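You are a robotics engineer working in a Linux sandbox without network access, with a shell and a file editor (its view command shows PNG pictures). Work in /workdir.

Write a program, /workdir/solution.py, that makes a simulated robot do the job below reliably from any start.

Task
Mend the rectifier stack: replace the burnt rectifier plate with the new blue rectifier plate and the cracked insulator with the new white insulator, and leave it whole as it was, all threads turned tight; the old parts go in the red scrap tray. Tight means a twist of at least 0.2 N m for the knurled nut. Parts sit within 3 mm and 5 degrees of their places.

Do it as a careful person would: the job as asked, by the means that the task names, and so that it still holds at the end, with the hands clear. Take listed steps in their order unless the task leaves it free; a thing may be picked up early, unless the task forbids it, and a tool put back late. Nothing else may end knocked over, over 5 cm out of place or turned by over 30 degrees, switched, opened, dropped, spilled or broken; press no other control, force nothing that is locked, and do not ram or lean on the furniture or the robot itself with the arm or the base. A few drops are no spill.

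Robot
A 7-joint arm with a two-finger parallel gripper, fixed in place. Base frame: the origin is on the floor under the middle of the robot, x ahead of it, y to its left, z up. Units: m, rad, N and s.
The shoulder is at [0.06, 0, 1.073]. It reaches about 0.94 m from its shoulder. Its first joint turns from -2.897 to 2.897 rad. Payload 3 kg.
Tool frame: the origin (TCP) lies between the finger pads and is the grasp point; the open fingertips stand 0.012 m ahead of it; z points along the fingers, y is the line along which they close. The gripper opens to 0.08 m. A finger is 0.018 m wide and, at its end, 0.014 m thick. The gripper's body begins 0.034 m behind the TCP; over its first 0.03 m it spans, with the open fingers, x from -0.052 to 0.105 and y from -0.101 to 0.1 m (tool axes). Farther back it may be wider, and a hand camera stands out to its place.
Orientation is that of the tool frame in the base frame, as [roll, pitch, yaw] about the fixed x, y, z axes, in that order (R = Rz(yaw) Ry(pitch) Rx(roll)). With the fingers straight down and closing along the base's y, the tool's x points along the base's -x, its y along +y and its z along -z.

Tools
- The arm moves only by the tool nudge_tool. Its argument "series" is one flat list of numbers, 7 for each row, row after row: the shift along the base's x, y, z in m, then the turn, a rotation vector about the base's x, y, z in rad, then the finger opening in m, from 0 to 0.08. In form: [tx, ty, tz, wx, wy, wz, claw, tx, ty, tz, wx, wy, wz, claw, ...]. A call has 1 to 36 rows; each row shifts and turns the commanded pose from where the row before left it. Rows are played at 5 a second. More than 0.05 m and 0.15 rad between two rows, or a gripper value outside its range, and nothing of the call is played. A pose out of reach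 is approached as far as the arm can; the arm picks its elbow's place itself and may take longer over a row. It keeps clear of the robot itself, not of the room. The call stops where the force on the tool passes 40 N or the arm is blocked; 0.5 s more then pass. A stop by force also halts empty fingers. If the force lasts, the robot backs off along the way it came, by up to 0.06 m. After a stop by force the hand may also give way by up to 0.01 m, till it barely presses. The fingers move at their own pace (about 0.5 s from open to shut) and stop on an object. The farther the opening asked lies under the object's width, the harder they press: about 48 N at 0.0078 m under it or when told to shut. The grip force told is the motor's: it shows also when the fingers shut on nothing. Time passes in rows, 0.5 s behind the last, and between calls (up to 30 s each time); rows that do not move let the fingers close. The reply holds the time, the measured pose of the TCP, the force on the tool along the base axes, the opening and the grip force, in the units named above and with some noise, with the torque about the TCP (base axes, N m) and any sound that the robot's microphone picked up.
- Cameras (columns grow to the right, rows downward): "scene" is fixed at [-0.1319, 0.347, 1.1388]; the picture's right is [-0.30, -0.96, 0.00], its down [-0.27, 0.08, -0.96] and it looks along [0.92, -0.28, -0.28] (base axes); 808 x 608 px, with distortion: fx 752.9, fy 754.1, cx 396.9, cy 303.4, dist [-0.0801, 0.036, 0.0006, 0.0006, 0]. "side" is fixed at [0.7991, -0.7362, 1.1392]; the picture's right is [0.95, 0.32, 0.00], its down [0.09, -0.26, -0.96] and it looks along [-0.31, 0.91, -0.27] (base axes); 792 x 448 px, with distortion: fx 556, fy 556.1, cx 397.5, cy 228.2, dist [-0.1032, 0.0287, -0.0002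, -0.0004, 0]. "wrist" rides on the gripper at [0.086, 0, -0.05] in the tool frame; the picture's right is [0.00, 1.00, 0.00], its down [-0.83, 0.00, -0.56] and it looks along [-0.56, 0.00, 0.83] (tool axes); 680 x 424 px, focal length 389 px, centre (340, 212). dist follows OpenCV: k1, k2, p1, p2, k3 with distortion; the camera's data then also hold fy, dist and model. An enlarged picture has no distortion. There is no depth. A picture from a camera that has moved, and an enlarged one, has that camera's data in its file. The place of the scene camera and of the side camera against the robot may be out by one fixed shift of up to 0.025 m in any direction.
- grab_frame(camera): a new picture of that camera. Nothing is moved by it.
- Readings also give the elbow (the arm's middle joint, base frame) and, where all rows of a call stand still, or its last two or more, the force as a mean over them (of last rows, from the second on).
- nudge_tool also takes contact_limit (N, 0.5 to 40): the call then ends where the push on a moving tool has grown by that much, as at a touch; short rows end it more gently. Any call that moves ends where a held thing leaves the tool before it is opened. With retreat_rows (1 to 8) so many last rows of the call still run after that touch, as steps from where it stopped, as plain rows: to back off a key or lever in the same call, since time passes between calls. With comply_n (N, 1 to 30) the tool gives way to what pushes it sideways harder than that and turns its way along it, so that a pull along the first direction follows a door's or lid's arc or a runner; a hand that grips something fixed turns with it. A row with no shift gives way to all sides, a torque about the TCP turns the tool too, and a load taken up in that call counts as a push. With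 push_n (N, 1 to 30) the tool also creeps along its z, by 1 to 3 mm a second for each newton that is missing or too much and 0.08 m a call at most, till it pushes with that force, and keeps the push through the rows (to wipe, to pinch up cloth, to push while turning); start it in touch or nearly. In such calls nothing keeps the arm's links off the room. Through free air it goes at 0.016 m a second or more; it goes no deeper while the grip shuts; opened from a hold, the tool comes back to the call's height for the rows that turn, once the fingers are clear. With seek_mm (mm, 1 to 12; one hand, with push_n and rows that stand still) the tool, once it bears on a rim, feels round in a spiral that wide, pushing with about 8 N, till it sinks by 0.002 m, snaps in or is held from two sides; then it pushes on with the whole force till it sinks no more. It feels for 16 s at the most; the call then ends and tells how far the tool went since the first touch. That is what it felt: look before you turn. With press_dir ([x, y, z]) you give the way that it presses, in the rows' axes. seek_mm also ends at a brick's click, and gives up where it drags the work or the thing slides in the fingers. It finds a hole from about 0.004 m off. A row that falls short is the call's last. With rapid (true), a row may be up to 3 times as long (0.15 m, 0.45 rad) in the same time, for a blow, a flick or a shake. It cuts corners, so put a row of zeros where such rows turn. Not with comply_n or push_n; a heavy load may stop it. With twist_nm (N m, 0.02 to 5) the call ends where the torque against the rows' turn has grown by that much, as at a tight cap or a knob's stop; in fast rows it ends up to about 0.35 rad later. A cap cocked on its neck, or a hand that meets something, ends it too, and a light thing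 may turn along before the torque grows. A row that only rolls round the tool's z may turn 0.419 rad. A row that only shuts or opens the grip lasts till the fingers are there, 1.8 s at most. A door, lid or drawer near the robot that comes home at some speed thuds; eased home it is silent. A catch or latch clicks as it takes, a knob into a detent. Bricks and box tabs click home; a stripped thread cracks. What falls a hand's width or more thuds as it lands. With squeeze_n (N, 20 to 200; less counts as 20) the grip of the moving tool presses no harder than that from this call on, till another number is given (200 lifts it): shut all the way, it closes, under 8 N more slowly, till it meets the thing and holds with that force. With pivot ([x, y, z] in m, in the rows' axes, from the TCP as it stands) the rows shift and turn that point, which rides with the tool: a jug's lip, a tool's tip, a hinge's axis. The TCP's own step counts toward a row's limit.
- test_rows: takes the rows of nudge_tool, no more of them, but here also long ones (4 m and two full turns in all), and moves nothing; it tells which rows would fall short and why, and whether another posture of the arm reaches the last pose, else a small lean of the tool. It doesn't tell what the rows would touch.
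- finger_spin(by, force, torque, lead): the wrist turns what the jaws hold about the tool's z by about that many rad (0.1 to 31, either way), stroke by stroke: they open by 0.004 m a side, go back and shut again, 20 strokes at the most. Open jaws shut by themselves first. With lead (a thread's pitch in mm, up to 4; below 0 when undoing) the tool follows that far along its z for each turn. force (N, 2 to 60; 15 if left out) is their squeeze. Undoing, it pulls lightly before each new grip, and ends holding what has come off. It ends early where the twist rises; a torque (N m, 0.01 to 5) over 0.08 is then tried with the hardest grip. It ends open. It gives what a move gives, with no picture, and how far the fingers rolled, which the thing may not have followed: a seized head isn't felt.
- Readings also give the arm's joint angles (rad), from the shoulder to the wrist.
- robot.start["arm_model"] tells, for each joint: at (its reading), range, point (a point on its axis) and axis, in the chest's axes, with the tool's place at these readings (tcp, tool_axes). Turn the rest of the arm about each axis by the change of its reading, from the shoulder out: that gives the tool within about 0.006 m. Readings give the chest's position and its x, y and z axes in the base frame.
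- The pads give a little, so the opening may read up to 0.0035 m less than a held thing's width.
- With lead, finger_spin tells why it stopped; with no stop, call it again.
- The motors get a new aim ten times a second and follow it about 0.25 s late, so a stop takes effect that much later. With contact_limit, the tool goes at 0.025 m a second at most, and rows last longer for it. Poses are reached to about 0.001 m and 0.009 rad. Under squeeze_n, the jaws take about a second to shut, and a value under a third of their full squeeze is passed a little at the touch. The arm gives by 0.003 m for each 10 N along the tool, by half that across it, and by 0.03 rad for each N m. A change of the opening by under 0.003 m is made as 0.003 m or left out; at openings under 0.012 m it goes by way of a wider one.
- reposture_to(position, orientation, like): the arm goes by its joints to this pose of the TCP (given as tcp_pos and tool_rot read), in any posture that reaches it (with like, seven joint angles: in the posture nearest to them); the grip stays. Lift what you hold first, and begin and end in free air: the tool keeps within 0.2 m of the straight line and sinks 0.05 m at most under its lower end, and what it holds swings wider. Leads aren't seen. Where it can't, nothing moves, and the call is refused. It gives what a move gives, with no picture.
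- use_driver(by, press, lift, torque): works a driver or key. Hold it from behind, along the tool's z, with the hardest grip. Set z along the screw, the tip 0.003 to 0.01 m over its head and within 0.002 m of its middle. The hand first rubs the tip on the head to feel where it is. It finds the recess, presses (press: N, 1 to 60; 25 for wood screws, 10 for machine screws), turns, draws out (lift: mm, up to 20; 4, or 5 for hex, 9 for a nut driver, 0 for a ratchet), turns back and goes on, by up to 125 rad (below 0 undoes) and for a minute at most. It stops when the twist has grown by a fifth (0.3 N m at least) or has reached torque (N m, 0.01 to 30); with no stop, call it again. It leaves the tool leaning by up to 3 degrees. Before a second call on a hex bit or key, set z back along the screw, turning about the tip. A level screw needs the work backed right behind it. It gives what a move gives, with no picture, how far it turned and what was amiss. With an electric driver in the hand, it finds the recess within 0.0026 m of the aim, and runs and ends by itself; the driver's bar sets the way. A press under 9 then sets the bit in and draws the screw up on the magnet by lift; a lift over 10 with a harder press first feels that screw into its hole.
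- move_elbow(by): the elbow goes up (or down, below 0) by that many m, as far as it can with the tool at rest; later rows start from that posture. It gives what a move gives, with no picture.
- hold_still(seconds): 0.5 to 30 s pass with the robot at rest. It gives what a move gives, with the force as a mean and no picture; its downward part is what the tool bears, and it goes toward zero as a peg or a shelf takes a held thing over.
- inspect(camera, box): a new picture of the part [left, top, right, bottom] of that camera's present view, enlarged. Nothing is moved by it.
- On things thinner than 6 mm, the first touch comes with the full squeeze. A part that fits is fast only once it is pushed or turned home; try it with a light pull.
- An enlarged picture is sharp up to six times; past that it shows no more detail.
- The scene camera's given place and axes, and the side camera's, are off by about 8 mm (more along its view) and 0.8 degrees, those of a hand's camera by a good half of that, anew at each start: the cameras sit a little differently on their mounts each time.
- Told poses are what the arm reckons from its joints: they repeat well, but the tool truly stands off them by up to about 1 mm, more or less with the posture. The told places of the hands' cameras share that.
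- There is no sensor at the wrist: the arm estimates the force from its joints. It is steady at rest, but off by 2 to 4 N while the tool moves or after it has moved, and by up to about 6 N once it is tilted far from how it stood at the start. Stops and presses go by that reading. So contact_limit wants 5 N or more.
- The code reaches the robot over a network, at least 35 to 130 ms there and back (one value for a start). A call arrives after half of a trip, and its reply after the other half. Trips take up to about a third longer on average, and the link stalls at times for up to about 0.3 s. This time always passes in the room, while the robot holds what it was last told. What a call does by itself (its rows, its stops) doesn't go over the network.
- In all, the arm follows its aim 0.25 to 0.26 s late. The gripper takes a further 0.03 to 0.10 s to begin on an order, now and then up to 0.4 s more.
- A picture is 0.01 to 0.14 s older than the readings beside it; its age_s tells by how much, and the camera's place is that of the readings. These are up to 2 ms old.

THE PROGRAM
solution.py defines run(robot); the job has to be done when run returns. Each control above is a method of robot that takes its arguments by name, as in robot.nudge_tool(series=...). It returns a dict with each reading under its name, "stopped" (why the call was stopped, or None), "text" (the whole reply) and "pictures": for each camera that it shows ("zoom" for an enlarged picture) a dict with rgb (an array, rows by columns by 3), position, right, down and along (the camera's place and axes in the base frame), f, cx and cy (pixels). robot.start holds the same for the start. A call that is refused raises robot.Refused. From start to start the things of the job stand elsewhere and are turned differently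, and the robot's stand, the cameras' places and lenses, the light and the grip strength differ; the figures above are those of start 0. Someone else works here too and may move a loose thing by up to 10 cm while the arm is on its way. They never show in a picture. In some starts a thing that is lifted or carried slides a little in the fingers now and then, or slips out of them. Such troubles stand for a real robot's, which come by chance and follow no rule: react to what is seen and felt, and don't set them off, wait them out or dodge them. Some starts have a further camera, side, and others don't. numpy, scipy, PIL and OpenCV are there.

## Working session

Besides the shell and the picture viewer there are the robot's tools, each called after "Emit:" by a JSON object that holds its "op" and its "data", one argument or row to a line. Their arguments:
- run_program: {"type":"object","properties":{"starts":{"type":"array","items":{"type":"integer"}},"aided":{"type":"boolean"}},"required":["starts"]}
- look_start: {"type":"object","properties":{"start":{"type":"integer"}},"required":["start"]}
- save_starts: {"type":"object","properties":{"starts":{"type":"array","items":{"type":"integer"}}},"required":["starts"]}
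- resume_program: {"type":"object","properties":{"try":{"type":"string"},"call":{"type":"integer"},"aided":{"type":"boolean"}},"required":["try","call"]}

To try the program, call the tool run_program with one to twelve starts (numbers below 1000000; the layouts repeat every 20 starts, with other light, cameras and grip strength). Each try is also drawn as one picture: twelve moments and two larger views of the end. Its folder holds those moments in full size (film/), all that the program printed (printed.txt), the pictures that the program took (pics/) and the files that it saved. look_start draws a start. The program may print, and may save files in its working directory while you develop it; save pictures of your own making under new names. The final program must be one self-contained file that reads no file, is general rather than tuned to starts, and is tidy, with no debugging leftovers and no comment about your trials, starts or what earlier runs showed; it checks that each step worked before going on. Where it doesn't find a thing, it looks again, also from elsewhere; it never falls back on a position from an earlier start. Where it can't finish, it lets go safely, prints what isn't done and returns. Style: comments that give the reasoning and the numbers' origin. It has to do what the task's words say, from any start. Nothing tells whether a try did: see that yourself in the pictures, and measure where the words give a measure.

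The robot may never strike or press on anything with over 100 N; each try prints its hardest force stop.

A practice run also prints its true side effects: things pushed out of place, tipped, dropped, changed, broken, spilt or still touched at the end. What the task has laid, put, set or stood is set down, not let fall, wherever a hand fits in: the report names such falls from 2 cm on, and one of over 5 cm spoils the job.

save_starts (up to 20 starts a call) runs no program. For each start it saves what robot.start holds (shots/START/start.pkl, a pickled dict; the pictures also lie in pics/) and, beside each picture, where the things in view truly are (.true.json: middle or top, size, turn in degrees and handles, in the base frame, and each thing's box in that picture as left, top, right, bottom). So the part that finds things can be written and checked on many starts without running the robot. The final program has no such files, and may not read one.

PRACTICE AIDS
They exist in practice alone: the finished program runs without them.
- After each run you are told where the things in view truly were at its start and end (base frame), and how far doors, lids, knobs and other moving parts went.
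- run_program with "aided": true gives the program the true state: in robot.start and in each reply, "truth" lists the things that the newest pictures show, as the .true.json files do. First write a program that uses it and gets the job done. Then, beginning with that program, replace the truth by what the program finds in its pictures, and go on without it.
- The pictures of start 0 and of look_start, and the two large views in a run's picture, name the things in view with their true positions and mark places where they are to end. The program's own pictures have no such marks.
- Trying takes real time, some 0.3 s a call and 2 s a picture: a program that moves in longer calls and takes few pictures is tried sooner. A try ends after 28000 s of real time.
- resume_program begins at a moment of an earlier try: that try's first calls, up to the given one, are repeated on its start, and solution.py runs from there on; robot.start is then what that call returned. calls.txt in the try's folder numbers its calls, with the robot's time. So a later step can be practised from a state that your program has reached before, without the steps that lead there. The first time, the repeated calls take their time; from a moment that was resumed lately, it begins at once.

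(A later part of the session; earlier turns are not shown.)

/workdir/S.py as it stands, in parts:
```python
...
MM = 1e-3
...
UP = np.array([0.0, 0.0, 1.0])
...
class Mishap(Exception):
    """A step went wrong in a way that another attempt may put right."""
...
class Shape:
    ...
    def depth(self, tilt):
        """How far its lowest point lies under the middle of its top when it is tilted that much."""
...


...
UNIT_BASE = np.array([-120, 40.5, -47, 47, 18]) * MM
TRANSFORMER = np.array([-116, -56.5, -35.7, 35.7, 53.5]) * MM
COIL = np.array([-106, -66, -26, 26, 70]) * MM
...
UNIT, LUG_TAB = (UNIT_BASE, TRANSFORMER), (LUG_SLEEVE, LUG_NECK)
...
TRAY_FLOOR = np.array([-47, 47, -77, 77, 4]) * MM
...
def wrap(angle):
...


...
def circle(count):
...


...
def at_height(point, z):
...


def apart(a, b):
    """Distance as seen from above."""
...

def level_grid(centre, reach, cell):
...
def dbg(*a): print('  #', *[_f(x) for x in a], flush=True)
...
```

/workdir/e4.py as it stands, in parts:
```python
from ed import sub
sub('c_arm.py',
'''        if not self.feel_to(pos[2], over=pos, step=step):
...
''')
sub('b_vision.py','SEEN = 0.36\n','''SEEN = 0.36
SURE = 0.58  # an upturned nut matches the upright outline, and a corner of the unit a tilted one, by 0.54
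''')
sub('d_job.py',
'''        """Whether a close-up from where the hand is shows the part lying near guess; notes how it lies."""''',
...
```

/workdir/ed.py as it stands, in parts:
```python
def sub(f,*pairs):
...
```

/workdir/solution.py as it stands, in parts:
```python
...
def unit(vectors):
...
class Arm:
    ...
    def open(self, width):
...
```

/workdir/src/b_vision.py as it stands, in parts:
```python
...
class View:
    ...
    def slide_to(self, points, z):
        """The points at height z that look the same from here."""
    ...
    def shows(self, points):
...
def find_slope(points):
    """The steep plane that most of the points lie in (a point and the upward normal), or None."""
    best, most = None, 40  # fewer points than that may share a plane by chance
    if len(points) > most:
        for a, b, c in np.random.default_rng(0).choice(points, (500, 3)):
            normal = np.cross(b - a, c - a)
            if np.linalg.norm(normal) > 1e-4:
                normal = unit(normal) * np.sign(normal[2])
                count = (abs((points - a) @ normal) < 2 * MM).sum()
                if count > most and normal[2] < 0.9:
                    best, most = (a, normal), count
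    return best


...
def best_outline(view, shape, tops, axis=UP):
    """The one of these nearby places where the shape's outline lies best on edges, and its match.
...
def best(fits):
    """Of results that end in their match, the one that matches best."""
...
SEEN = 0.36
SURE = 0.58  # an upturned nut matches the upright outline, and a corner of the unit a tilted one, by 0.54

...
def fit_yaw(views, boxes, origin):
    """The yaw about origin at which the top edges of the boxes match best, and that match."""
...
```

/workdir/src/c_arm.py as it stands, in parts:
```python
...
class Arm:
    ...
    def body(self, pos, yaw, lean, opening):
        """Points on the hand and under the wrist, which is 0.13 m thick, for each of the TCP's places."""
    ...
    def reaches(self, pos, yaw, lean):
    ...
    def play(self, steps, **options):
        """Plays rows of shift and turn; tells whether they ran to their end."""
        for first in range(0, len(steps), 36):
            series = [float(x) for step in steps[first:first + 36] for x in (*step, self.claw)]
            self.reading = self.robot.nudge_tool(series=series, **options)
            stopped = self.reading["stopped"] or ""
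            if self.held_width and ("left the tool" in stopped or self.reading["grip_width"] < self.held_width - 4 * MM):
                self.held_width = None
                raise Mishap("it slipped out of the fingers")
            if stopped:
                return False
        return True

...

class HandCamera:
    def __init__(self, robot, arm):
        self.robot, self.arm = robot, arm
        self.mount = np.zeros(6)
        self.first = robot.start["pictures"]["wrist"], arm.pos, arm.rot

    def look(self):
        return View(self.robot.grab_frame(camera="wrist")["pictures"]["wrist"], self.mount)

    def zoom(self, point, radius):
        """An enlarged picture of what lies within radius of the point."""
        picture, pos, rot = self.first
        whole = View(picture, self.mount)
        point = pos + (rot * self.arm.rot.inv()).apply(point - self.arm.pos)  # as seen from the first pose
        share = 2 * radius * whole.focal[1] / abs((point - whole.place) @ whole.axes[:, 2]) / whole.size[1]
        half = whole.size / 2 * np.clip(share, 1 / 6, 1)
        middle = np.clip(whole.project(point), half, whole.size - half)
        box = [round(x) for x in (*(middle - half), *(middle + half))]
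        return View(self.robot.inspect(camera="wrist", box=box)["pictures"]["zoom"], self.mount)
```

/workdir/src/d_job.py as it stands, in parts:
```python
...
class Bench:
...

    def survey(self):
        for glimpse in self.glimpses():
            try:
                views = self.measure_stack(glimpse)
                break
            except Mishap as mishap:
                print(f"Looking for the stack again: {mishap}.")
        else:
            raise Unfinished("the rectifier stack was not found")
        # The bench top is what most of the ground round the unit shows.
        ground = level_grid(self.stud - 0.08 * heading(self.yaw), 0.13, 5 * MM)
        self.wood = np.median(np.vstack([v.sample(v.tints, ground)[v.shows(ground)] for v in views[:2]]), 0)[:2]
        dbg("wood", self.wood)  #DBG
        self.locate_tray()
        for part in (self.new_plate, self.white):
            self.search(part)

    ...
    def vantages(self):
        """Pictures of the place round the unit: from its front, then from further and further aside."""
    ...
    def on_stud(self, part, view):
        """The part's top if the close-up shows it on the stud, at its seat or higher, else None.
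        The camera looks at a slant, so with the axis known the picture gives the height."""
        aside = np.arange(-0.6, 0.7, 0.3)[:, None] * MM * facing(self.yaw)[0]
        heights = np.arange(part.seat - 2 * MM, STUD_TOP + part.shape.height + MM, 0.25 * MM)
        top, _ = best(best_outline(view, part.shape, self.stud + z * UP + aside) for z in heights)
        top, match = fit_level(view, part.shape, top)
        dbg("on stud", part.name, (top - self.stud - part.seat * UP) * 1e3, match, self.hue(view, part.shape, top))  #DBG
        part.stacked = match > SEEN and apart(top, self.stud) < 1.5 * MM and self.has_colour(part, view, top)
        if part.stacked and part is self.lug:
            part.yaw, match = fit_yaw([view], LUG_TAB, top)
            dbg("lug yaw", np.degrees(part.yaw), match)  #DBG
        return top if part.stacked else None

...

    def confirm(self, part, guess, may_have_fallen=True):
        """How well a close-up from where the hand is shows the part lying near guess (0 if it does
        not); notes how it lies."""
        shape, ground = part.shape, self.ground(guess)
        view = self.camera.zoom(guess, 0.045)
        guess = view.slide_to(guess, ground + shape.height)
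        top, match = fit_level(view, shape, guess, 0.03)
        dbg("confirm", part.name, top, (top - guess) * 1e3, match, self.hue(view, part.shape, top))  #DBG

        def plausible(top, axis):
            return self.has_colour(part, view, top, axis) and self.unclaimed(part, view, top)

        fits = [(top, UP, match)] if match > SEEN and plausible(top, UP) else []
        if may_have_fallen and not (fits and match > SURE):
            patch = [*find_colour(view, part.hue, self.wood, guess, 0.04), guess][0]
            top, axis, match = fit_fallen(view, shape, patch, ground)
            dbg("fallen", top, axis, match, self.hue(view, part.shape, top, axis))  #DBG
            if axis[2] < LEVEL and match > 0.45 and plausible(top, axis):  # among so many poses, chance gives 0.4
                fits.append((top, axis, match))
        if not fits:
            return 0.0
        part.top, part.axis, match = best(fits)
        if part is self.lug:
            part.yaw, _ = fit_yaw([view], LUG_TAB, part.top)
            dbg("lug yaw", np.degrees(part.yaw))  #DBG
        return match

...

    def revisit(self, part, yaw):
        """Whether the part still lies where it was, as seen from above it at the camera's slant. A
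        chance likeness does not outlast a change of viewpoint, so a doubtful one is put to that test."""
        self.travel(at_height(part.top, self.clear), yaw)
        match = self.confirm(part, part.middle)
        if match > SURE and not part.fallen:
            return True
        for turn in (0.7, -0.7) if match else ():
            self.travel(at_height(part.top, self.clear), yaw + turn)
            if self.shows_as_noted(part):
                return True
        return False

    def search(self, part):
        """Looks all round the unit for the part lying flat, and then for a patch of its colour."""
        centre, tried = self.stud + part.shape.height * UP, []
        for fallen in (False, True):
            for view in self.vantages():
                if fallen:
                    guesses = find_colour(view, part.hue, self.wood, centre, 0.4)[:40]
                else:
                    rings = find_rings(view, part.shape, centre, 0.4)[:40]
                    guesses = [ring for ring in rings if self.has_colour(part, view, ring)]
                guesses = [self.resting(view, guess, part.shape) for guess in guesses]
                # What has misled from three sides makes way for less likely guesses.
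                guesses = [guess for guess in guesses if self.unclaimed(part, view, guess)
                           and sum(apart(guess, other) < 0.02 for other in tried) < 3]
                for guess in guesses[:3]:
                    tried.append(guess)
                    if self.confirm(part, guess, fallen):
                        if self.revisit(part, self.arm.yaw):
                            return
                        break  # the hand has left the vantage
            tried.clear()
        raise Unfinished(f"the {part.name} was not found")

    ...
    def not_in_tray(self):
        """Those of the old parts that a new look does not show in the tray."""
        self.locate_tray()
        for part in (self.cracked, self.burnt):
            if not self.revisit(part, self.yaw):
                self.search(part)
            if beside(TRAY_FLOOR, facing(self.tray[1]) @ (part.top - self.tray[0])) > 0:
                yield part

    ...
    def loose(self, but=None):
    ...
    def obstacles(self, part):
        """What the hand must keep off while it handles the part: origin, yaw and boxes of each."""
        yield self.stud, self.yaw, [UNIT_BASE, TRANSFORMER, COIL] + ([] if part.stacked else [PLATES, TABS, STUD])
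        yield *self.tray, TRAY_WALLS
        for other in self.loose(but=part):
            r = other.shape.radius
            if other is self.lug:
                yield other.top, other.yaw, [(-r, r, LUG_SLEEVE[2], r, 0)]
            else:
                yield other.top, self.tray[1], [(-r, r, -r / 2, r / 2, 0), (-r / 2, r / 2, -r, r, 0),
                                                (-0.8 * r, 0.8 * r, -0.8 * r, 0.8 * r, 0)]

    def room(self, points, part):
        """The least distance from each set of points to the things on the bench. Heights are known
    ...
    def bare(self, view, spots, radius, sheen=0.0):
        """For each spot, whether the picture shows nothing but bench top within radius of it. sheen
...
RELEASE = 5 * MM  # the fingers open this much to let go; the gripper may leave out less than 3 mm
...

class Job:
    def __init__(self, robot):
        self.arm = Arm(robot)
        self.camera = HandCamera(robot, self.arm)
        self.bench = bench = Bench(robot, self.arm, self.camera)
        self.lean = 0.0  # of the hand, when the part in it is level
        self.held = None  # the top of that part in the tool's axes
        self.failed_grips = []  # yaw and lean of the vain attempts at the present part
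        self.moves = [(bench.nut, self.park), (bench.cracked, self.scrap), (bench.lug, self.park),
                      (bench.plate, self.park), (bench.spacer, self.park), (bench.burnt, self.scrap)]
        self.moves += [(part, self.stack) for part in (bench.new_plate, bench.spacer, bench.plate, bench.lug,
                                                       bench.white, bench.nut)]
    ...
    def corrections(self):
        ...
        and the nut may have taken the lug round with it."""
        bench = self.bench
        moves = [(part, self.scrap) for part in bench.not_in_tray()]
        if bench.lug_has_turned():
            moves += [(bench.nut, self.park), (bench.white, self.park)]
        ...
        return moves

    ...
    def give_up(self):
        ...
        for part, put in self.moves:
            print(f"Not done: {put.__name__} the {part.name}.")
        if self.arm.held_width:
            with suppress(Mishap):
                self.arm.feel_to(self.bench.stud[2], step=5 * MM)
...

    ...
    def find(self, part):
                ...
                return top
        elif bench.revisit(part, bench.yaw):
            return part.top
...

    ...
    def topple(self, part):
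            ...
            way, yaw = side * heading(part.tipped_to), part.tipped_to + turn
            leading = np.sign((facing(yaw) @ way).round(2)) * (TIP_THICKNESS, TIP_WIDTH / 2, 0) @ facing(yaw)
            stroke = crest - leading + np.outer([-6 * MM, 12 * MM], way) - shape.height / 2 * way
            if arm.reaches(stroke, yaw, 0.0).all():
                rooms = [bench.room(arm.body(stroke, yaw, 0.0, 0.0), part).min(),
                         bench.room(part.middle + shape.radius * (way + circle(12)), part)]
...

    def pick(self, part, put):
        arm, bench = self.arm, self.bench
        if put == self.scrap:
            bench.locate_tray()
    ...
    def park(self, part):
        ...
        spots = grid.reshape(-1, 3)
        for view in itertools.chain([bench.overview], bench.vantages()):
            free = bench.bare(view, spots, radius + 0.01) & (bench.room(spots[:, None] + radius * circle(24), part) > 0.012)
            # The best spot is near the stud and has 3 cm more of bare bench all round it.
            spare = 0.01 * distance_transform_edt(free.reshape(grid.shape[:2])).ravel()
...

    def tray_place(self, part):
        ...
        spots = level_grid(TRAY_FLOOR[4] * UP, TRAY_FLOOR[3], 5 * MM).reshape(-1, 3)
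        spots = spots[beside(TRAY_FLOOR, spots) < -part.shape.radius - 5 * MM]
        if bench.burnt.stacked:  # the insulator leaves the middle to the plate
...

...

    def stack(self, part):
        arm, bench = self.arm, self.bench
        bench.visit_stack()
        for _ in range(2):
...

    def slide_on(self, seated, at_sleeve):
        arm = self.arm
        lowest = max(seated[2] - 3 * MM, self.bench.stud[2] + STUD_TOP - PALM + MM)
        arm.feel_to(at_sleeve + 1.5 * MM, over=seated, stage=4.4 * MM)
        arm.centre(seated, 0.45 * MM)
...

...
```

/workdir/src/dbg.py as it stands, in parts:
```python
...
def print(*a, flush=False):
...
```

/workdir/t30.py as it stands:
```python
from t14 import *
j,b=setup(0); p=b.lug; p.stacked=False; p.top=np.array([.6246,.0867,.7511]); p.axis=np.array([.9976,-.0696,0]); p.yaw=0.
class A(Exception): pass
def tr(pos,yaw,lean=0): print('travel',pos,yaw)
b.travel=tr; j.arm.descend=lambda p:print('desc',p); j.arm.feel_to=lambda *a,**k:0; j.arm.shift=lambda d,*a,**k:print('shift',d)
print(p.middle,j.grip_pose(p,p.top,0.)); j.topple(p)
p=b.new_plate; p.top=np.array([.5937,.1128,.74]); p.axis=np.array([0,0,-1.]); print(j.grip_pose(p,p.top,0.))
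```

Emit:
{"op": "resume_program", "data": {
  "try": "023_start304",
  "call": 255,
  "aided": false
}}

```text
start 304: the program ran to its end; ended at 703 s after 62 calls; force stops 0; side effects: none; picture: runs/024_start304/film.png
truly, at the start (base frame, m): black terminal lug middle [0.701, 0.256, 0.772], turned -135.0 degrees; blue rectifier plate middle [0.711, 0.265, 0.78], turned -45.0 degrees; copper spacer middle [0.711, 0.265, 0.789], turned -45.0 degrees; blue rectifier plate middle [0.711, 0.265, 0.797], turned -45.0 degrees; copper spacer middle [0.711, 0.265, 0.806], turned -45.0 degrees; blue rectifier plate middle [0.5, 0.203, 0.744], turned 68.0 degrees; copper spacer middle [0.711, 0.265, 0.823], turned -45.0 degrees; blue rectifier plate middle [0.711, 0.265, 0.831], turned -45.0 degrees; red terminal lug middle [0.701, 0.256, 0.84], turned -135.0 degrees; white insulator middle [0.563, 0.338, 0.744], turned 89.0 degrees; knurled nut middle [0.711, 0.265, 0.859], turned -45.0 degrees; burnt rectifier plate middle [0.711, 0.265, 0.814], turned -45.0 degrees; cracked insulator middle [0.711, 0.265, 0.848], turned -45.0 degrees; scrap top [0.799, 0.149, 0.744], turned -45.0 degrees; grey power unit middle [0.682, 0.294, 0.802], turned -45.0 degrees
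truly, at the end (base frame, m): black terminal lug middle [0.701, 0.256, 0.772], turned -135.0 degrees; blue rectifier plate middle [0.711, 0.265, 0.78], turned -45.0 degrees; copper spacer middle [0.711, 0.265, 0.789], turned -45.0 degrees; blue rectifier plate middle [0.711, 0.265, 0.797], turned -45.0 degrees; copper spacer middle [0.711, 0.265, 0.805], turned -45.0 degrees; blue rectifier plate middle [0.711, 0.265, 0.814], turned 63.0 degrees; copper spacer middle [0.71, 0.265, 0.822], turned -45.0 degrees; blue rectifier plate middle [0.711, 0.265, 0.831], turned -45.0 degrees; red terminal lug middle [0.701, 0.256, 0.839], turned -134.0 degrees; white insulator middle [0.711, 0.265, 0.847], turned 135.0 degrees; knurled nut middle [0.631, 0.184, 0.747], turned -47.0 degrees; burnt rectifier plate middle [0.813, 0.169, 0.748], turned 29.0 degrees; cracked insulator middle [0.766, 0.115, 0.748], turned -45.0 degrees; scrap top [0.801, 0.149, 0.744], turned -45.0 degrees; grey power unit middle [0.682, 0.293, 0.802], turned -45.0 degrees; leaflet middle [0.852, 0.408, 0.873], turned -46.0 degrees
Trying the white insulator again: the fingers did not close on it properly.
Trying the white insulator again: something is in the hand's way.
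STOP
```

```bash
cd /workdir && python build.py final; grep "fallen\|confirm\|grip pose\|squee\|Trying\|last look\|park\|TOUCH\|leant" runs/024_start304/log.txt | sed 's/ t[0-9]*\/[0-9]* / /' | cut -c1-150 | head -24
```

```text
1526 lines
  # confirm white insulator [0.5620 0.3377 0.7485] [-0.01 1.60 0.00] 0.8568 [-0.1767 0.2570]
  # grip pose white insulator [-0.3927 [0.0000 0.0420 19.61]]
  # last look white insulator [0.5635 0.3378 0.7485] [1.47 0.19 0.00] 0.8036
>265 1r d(0.0 0.0 0.0) w0.00 squee=40 -> (563.3 338.1 753.5) r(-0.006 0.003 -2.739) F(1 -1 -0.7) T0.12 g10.5/0 
Trying the white insulator again: the fingers did not close on it properly.
  # confirm white insulator [0.5622 0.3355 0.7485] [-0.1541 -1.1926 0.0000] 0.0260 [0.0213 -0.0574]
  # fallen [0.6073 0.3068 0.7573] [0.6533 0.6135 0.4437] 0.5675 [-0.1467 0.2504]
  # last look white insulator [0.6071 0.3059 0.7573] [-0.2040 -0.9247 0.0000] 0.2223
  # last look white insulator [0.6071 0.3061 0.7573] [-0.1575 -0.7211 0.0000] 0.3902
  # grip pose white insulator [2.95 [0.0000 0.0420 -128.31]]
  # last look white insulator [0.6060 0.3063 0.7573] [-1.1659 0.2150 0.0000] 0.0129
>277 14r d(0.5 0.4 -40.5) w0.00 conta=6 -> (604.6 303.0 772.1) r(-0.000 0.000 0.602) F(0 -2 1.1) T0.04 g42.0/0 stopped in row 14: TOUCH
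>278 3r d(0.4 0.8 -4.2) w0.00 conta=6 -> (604.6 303.7 772.2) r(-0.000 0.000 0.602) F(0 -2 0.1) T0.05 g42.0/0 stopped in row 3: TOUCH
Trying the white insulator again: something is in the hand's way.
  # confirm white insulator [0.6032 0.3109 0.7665] [1.91 10.57 0.00] 0.1943 [-0.1379 0.2407]
  # fallen [0.6080 0.3069 0.7753] [0.6266 0.6406 0.4439] 0.5375 [-0.2882 0.3734]
  # last look white insulator [0.6094 0.3073 0.7753] [1.33 0.45 0.00] 0.2458
  # last look white insulator [0.6099 0.3084 0.7753] [1.84 1.55 0.00] 0.3223
  # confirm white insulator [0.5719 0.4091 0.7485] [2.51 0.47 0.00] 0.8166 [-0.1777 0.2560]
  # confirm white insulator [0.5733 0.4086 0.7485] [2.55 0.59 0.00] 0.8492 [-0.1772 0.2549]
  # grip pose white insulator [-0.9163 [0.0000 0.0420 23.08]]
  # last look white insulator [0.5735 0.4081 0.7485] [0.1704 -0.4826 0.0000] 0.8119
>298 1r d(0.0 0.0 0.0) w0.00 squee=40 -> (574.0 408.1 754.1) r(0.000 -0.003 3.012) F(0 -1 -0.2) T-0.07 g28.9/36 
>309 4r d(0.0 0.0 -5.7) w0.00 conta=6 -> (711.5 265.5 863.6) r(-0.000 0.000 -2.340) F(0 -1 -0.2) T0.08 g28.9/37 stopped in row 4: TOUCH
```

```bash
cd /workdir && cat > e5.py <<'EOF'
from ed import sub
sub('d_job.py',
'def confirm(self, part, guess, may_have_fallen=True):','def confirm(self, part, guess, may_have_fallen):',
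'''        if may_have_fallen and not (fits and match > SURE):''','''        in_doubt = match < SURE if fits else may_have_fallen
        if in_doubt:''',
'def revisit(self, part, yaw):','def revisit(self, part, yaw, may_have_fallen=True):',
'self.confirm(part, part.middle)','self.confirm(part, part.middle, may_have_fallen)',
'if not self.revisit(part, self.yaw):','if not self.revisit(part, self.yaw, part.fallen):',
'elif bench.revisit(part, bench.yaw):','elif bench.revisit(part, bench.yaw, part.fallen):',
'''        """Looks all round the unit for the part lying flat, and then for a patch of its colour."""''',
'''        """Looks all round the unit for the part lying flat. Only then does it look for a patch of
        its colour, as a tilted outline is more easily mistaken, say for a corner of the grey unit."""''')
sub('b_vision.py','SURE = 0.58  # an upturned nut matches the upright outline, and a corner of the unit a tilted one, by 0.54',
'SURE = 0.58  # a part that lies upside down matches the upright outline by up to 0.53')
EOF
python e5.py && python build.py final && awk 'length>120{print FILENAME": "FNR": "length}' solution.py | wc -l && awk 'length>116{print FNR": "$0}' solution.py; python -m pyflakes solution.py 2>&1 | head; python - <<'EOF'
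import re,ast
s=open('/workdir/solution.py').read(); t=ast.parse(s)
names=[n.name for n in ast.walk(t) if isinstance(n,(ast.FunctionDef,ast.ClassDef))]+[x.id for n in t.body if isinstance(n,ast.Assign) for x in ast.walk(n.targets[0]) if isinstance(x,ast.Name)]
print([n for n in names if len(re.findall(r'\b'+n+r'\b',s))<2])
for f in ast.walk(t):
    if isinstance(f,ast.FunctionDef):
        st={x.id for x in ast.walk(f) if isinstance(x,ast.Name) and isinstance(x.ctx,ast.Store)}; ld={x.id for x in ast.walk(f) if isinstance(x,ast.Name) and isinstance(x.ctx,ast.Load)}
        u=(st|{a.arg for a in f.args.args})-ld-{'_','self'}
        if u: print(f.name,u)
EOF
```

```text
1528 lines
4
488:     top, _ = best(best_outline(view, shape, level_grid(start, 1.2 * MM, 0.2 * MM), axis) for start in (guess, *rings))
513:         top, score = best_outline(picture, shape, view.slide_to(places, ground + shape.depth(tilt) - half[2]) + half, axis)
675:             if self.held_width and ("left the tool" in stopped or self.reading["grip_width"] < self.held_width - 4 * MM):
954:                 self.stud = at_height(tip if match > SEEN and apart(tip, axis) < MM and not self.nut.stacked else axis, self.stud[2])
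1083:         supports = [(self.stud, self.yaw, box) for box in (UNIT_BASE, TRANSFORMER, COIL)] + [(*self.tray, TRAY_FLOOR)]
1289:                     options.append((*stroke, yaw, np.minimum(rooms, (5 * MM, 0.05)).sum() - 0.1 * apart(leading, 0)))
1400:             free = bench.bare(view, spots, radius + 0.01) & (bench.room(spots[:, None] + radius * circle(24), part) > 0.012)
1428:         free = np.min([apart(spots, other.top) - other.shape.radius for other in bench.loose()], 0) - part.shape.radius
1432:             room = np.minimum(self.room_at(part, spots, bench.yaw + turn, lean, 2 * part.shape.radius + RELEASE), free)
python3.13: No module named pyflakes
['run']
```

```bash
cd /workdir && grep -h "unit yaw" runs/01[5-9]_*/log.txt runs/02*/log.txt | awk '{print $NF}' | sort -n | sed -n '1p;2p;$p'; grep -h -A1 "unit yaw" runs/01[5-9]_*/log.txt runs/02*/log.txt | grep "lug yaw" | awk '{print $NF}' | sort -n | sed -n '1p;2p;$p'
cat > e6.py <<'EOF'
from ed import sub
sub('b_vision.py',
'''    top, _ = best(best_outline(view, shape, level_grid(start, 1.2 * MM, 0.2 * MM), axis) for start in (guess, *rings))
''','''    grids = [level_grid(start, 1.2 * MM, 0.2 * MM) for start in (guess, *rings)]
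    top, _ = best(best_outline(view, shape, grid, axis) for grid in grids)
''',
'''        top, score = best_outline(picture, shape, view.slide_to(places, ground + shape.depth(tilt) - half[2]) + half, axis)
''','''        middles = view.slide_to(places, ground + shape.depth(tilt) - half[2])
        top, score = best_outline(picture, shape, middles + half, axis)
''',
'    best, most = None, 40','    plane, most = None, 40',
'''best, most = (a, normal), count
    return best
''','''plane, most = (a, normal), count
    return plane
''')
sub('c_arm.py',
'''            stopped = self.reading["stopped"] or ""
            if self.held_width and ("left the tool" in stopped or self.reading["grip_width"] < self.held_width - 4 * MM):
''','''            stopped, width = self.reading["stopped"] or "", self.reading["grip_width"]
            if self.held_width and ("left the tool" in stopped or width < self.held_width - 4 * MM):
''')
sub('d_job.py',
'''                self.stud = at_height(tip if match > SEEN and apart(tip, axis) < MM and not self.nut.stacked else axis, self.stud[2])
''','''                # A plate has play on the stud, so the stud's own end is the better mark where it shows.
                tip_shows = not self.nut.stacked and match > SEEN and apart(tip, axis) < MM
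                self.stud = at_height(tip if tip_shows else axis, self.stud[2])
''',
'''        supports = [(self.stud, self.yaw, box) for box in (UNIT_BASE, TRANSFORMER, COIL)] + [(*self.tray, TRAY_FLOOR)]
''','''        supports = [(self.stud, self.yaw, box) for box in (*UNIT, COIL)] + [(*self.tray, TRAY_FLOOR)]
''',
'[UNIT_BASE, TRANSFORMER, COIL] + (','[*UNIT, COIL] + (',
'''            if arm.reaches(stroke, yaw, 0.0).all():
                rooms =…        if not options:''','''            for_hand = min(bench.room(arm.body(stroke, yaw, 0.0, 0.0), part).min(), 5 * MM)
            for_part = min(bench.room(part.middle + shape.radius * (way + circle(12)), part), 0.05)
            if for_hand > 0 and arm.reaches(stroke, yaw, 0.0).all():
                options.append((*stroke, yaw, for_hand + for_part - 0.1 * apart(leading, 0)))
''',
'''            leading = np.sign(''','''            # The side of the fingertips that goes first; a corner serves less well.
            leading = np.sign(''',
'''        for view in itertools.chain([bench.overview], bench.vantages()):
            free = bench.bare(view, spots, radius + 0.01) & (bench.room(spots[:, None] + radius * circle(24), part) > 0.012)
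''','''        untaken = bench.room(spots[:, None] + radius * circle(24), part) > 0.012
        for view in itertools.chain([bench.overview], bench.vantages()):
            free = untaken & bench.bare(view, spots, radius + 0.01)
''',
'''        free = np.min([apart(spots, other.top) - other.shape.radius for other in bench.loose()], 0) - part.shape.radius
''','''        free = np.min([apart(spots, other.top) - other.shape.radius for other in bench.loose()], 0) - radius
''',
'lean, 2 * part.shape.radius + RELEASE), free)','lean, 2 * radius + RELEASE), free)',
'''        bench = self.bench
        middle, tray_yaw = bench.tray
''','''        bench, radius = self.bench, part.shape.radius
        middle, tray_yaw = bench.tray
''',
'< -part.shape.radius - 5 * MM]','< -radius - 5 * MM]',
'''        self.yaw, match = fit_yaw(views, UNIT, self.stud)…        self.lug_turn =''','''        self.yaw, unit_match = fit_yaw(views, UNIT, self.stud)
        dbg("unit yaw", np.degrees(self.yaw), unit_match)  #DBG
        self.lug.yaw, tab_match = fit_yaw(close_ups, LUG_TAB, self.stud + self.lug.seat * UP)
        dbg("lug yaw", np.degrees(self.lug.yaw), tab_match)  #DBG
        if min(unit_match, tab_match) < SEEN / 2:  # about half of their edges are hidden in each view
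            raise Mishap("it does not show how the unit is turned")
''',
'''            part.yaw, match = fit_yaw([view], LUG_TAB, top)
            dbg("lug yaw", np.degrees(part.yaw), match)''','''            part.yaw, _ = fit_yaw([view], LUG_TAB, top)
            dbg("lug yaw", np.degrees(part.yaw), _)''',
'''            part.yaw, match = fit_yaw([view], LUG_TAB, top)
            dbg("lug yaw in hand", np.degrees(wrap(part.yaw - arm.yaw)), match)''','''            part.yaw, _ = fit_yaw([view], LUG_TAB, top)
            dbg("lug yaw in hand", np.degrees(wrap(part.yaw - arm.yaw)), _)''',
'''            print(f"Not done: {put.__name__} the {part.name}.")
''','''            print(f"Not done: {put.__name__} the {part.name}.")
        print("Not done: the last inspection.")
''',
'''    def pick(self, part, put):
''','''    def pick(self, part, put):
        """Grips the part; one that is on the stud is unscrewed if need be and drawn off it."""
''',
'''    def stack(self, part):
''','''    def stack(self, part):
        """Lines the held part up with the stud, puts it on and looks whether it sits in its place."""
''',
'''    def slide_on(self, seated, at_sleeve):
''','''    def slide_on(self, seated, at_sleeve):
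        """Lowers the held part over the thread and the sleeve, feeling for the bore where it catches,
        until it bears or the palm is just over the stud's end. The lowest plate slides the rest."""
''',
'''    def survey(self):
''','''    def survey(self):
        """Finds the unit, the tray and both new parts before anything is taken apart."""
''',
'''class Job:
''','''class Job:
    """Moves the parts, one after the other."""

''')
sub('c_arm.py','''class HandCamera:
''','''class HandCamera:
    """The wrist camera's pictures, with the error of its mount taken out."""

''')
EOF
python e6.py && python build.py dev out=S.py && python t30.py && python build.py final && awk 'length>116{print FNR": "$0}' solution.py; grep -n -i "dbg\|truth\|trial\|layout\|start [0-9]\|earlier" solution.py; sed -n '/^def run/,$p' solution.py
```

```text
0.3408
0.3892
0.4567
0.4898
0.5052
0.5932
1651 lines
[0.6206096 0.0869784 0.7511   ] None
travel [0.59595124 0.09094105 0.8968    ] 0.9775429774680294
desc [0.59595124 0.09094105 0.7756    ]
shift [ 0.01795635 -0.00125277  0.        ]
shift [0.   0.   0.02]
(np.float64(-1.5707963267948966), np.float64(0.84), np.float64(0.034))
1545 lines
def run(robot):
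    job = Job(robot)
    try:
        job.mend()
        print("The stack is mended and both old parts lie in the scrap tray.")
    except (Unfinished, Mishap, robot.Refused) as trouble:
        print(f"Stopped: {trouble}.")
        job.give_up()
```

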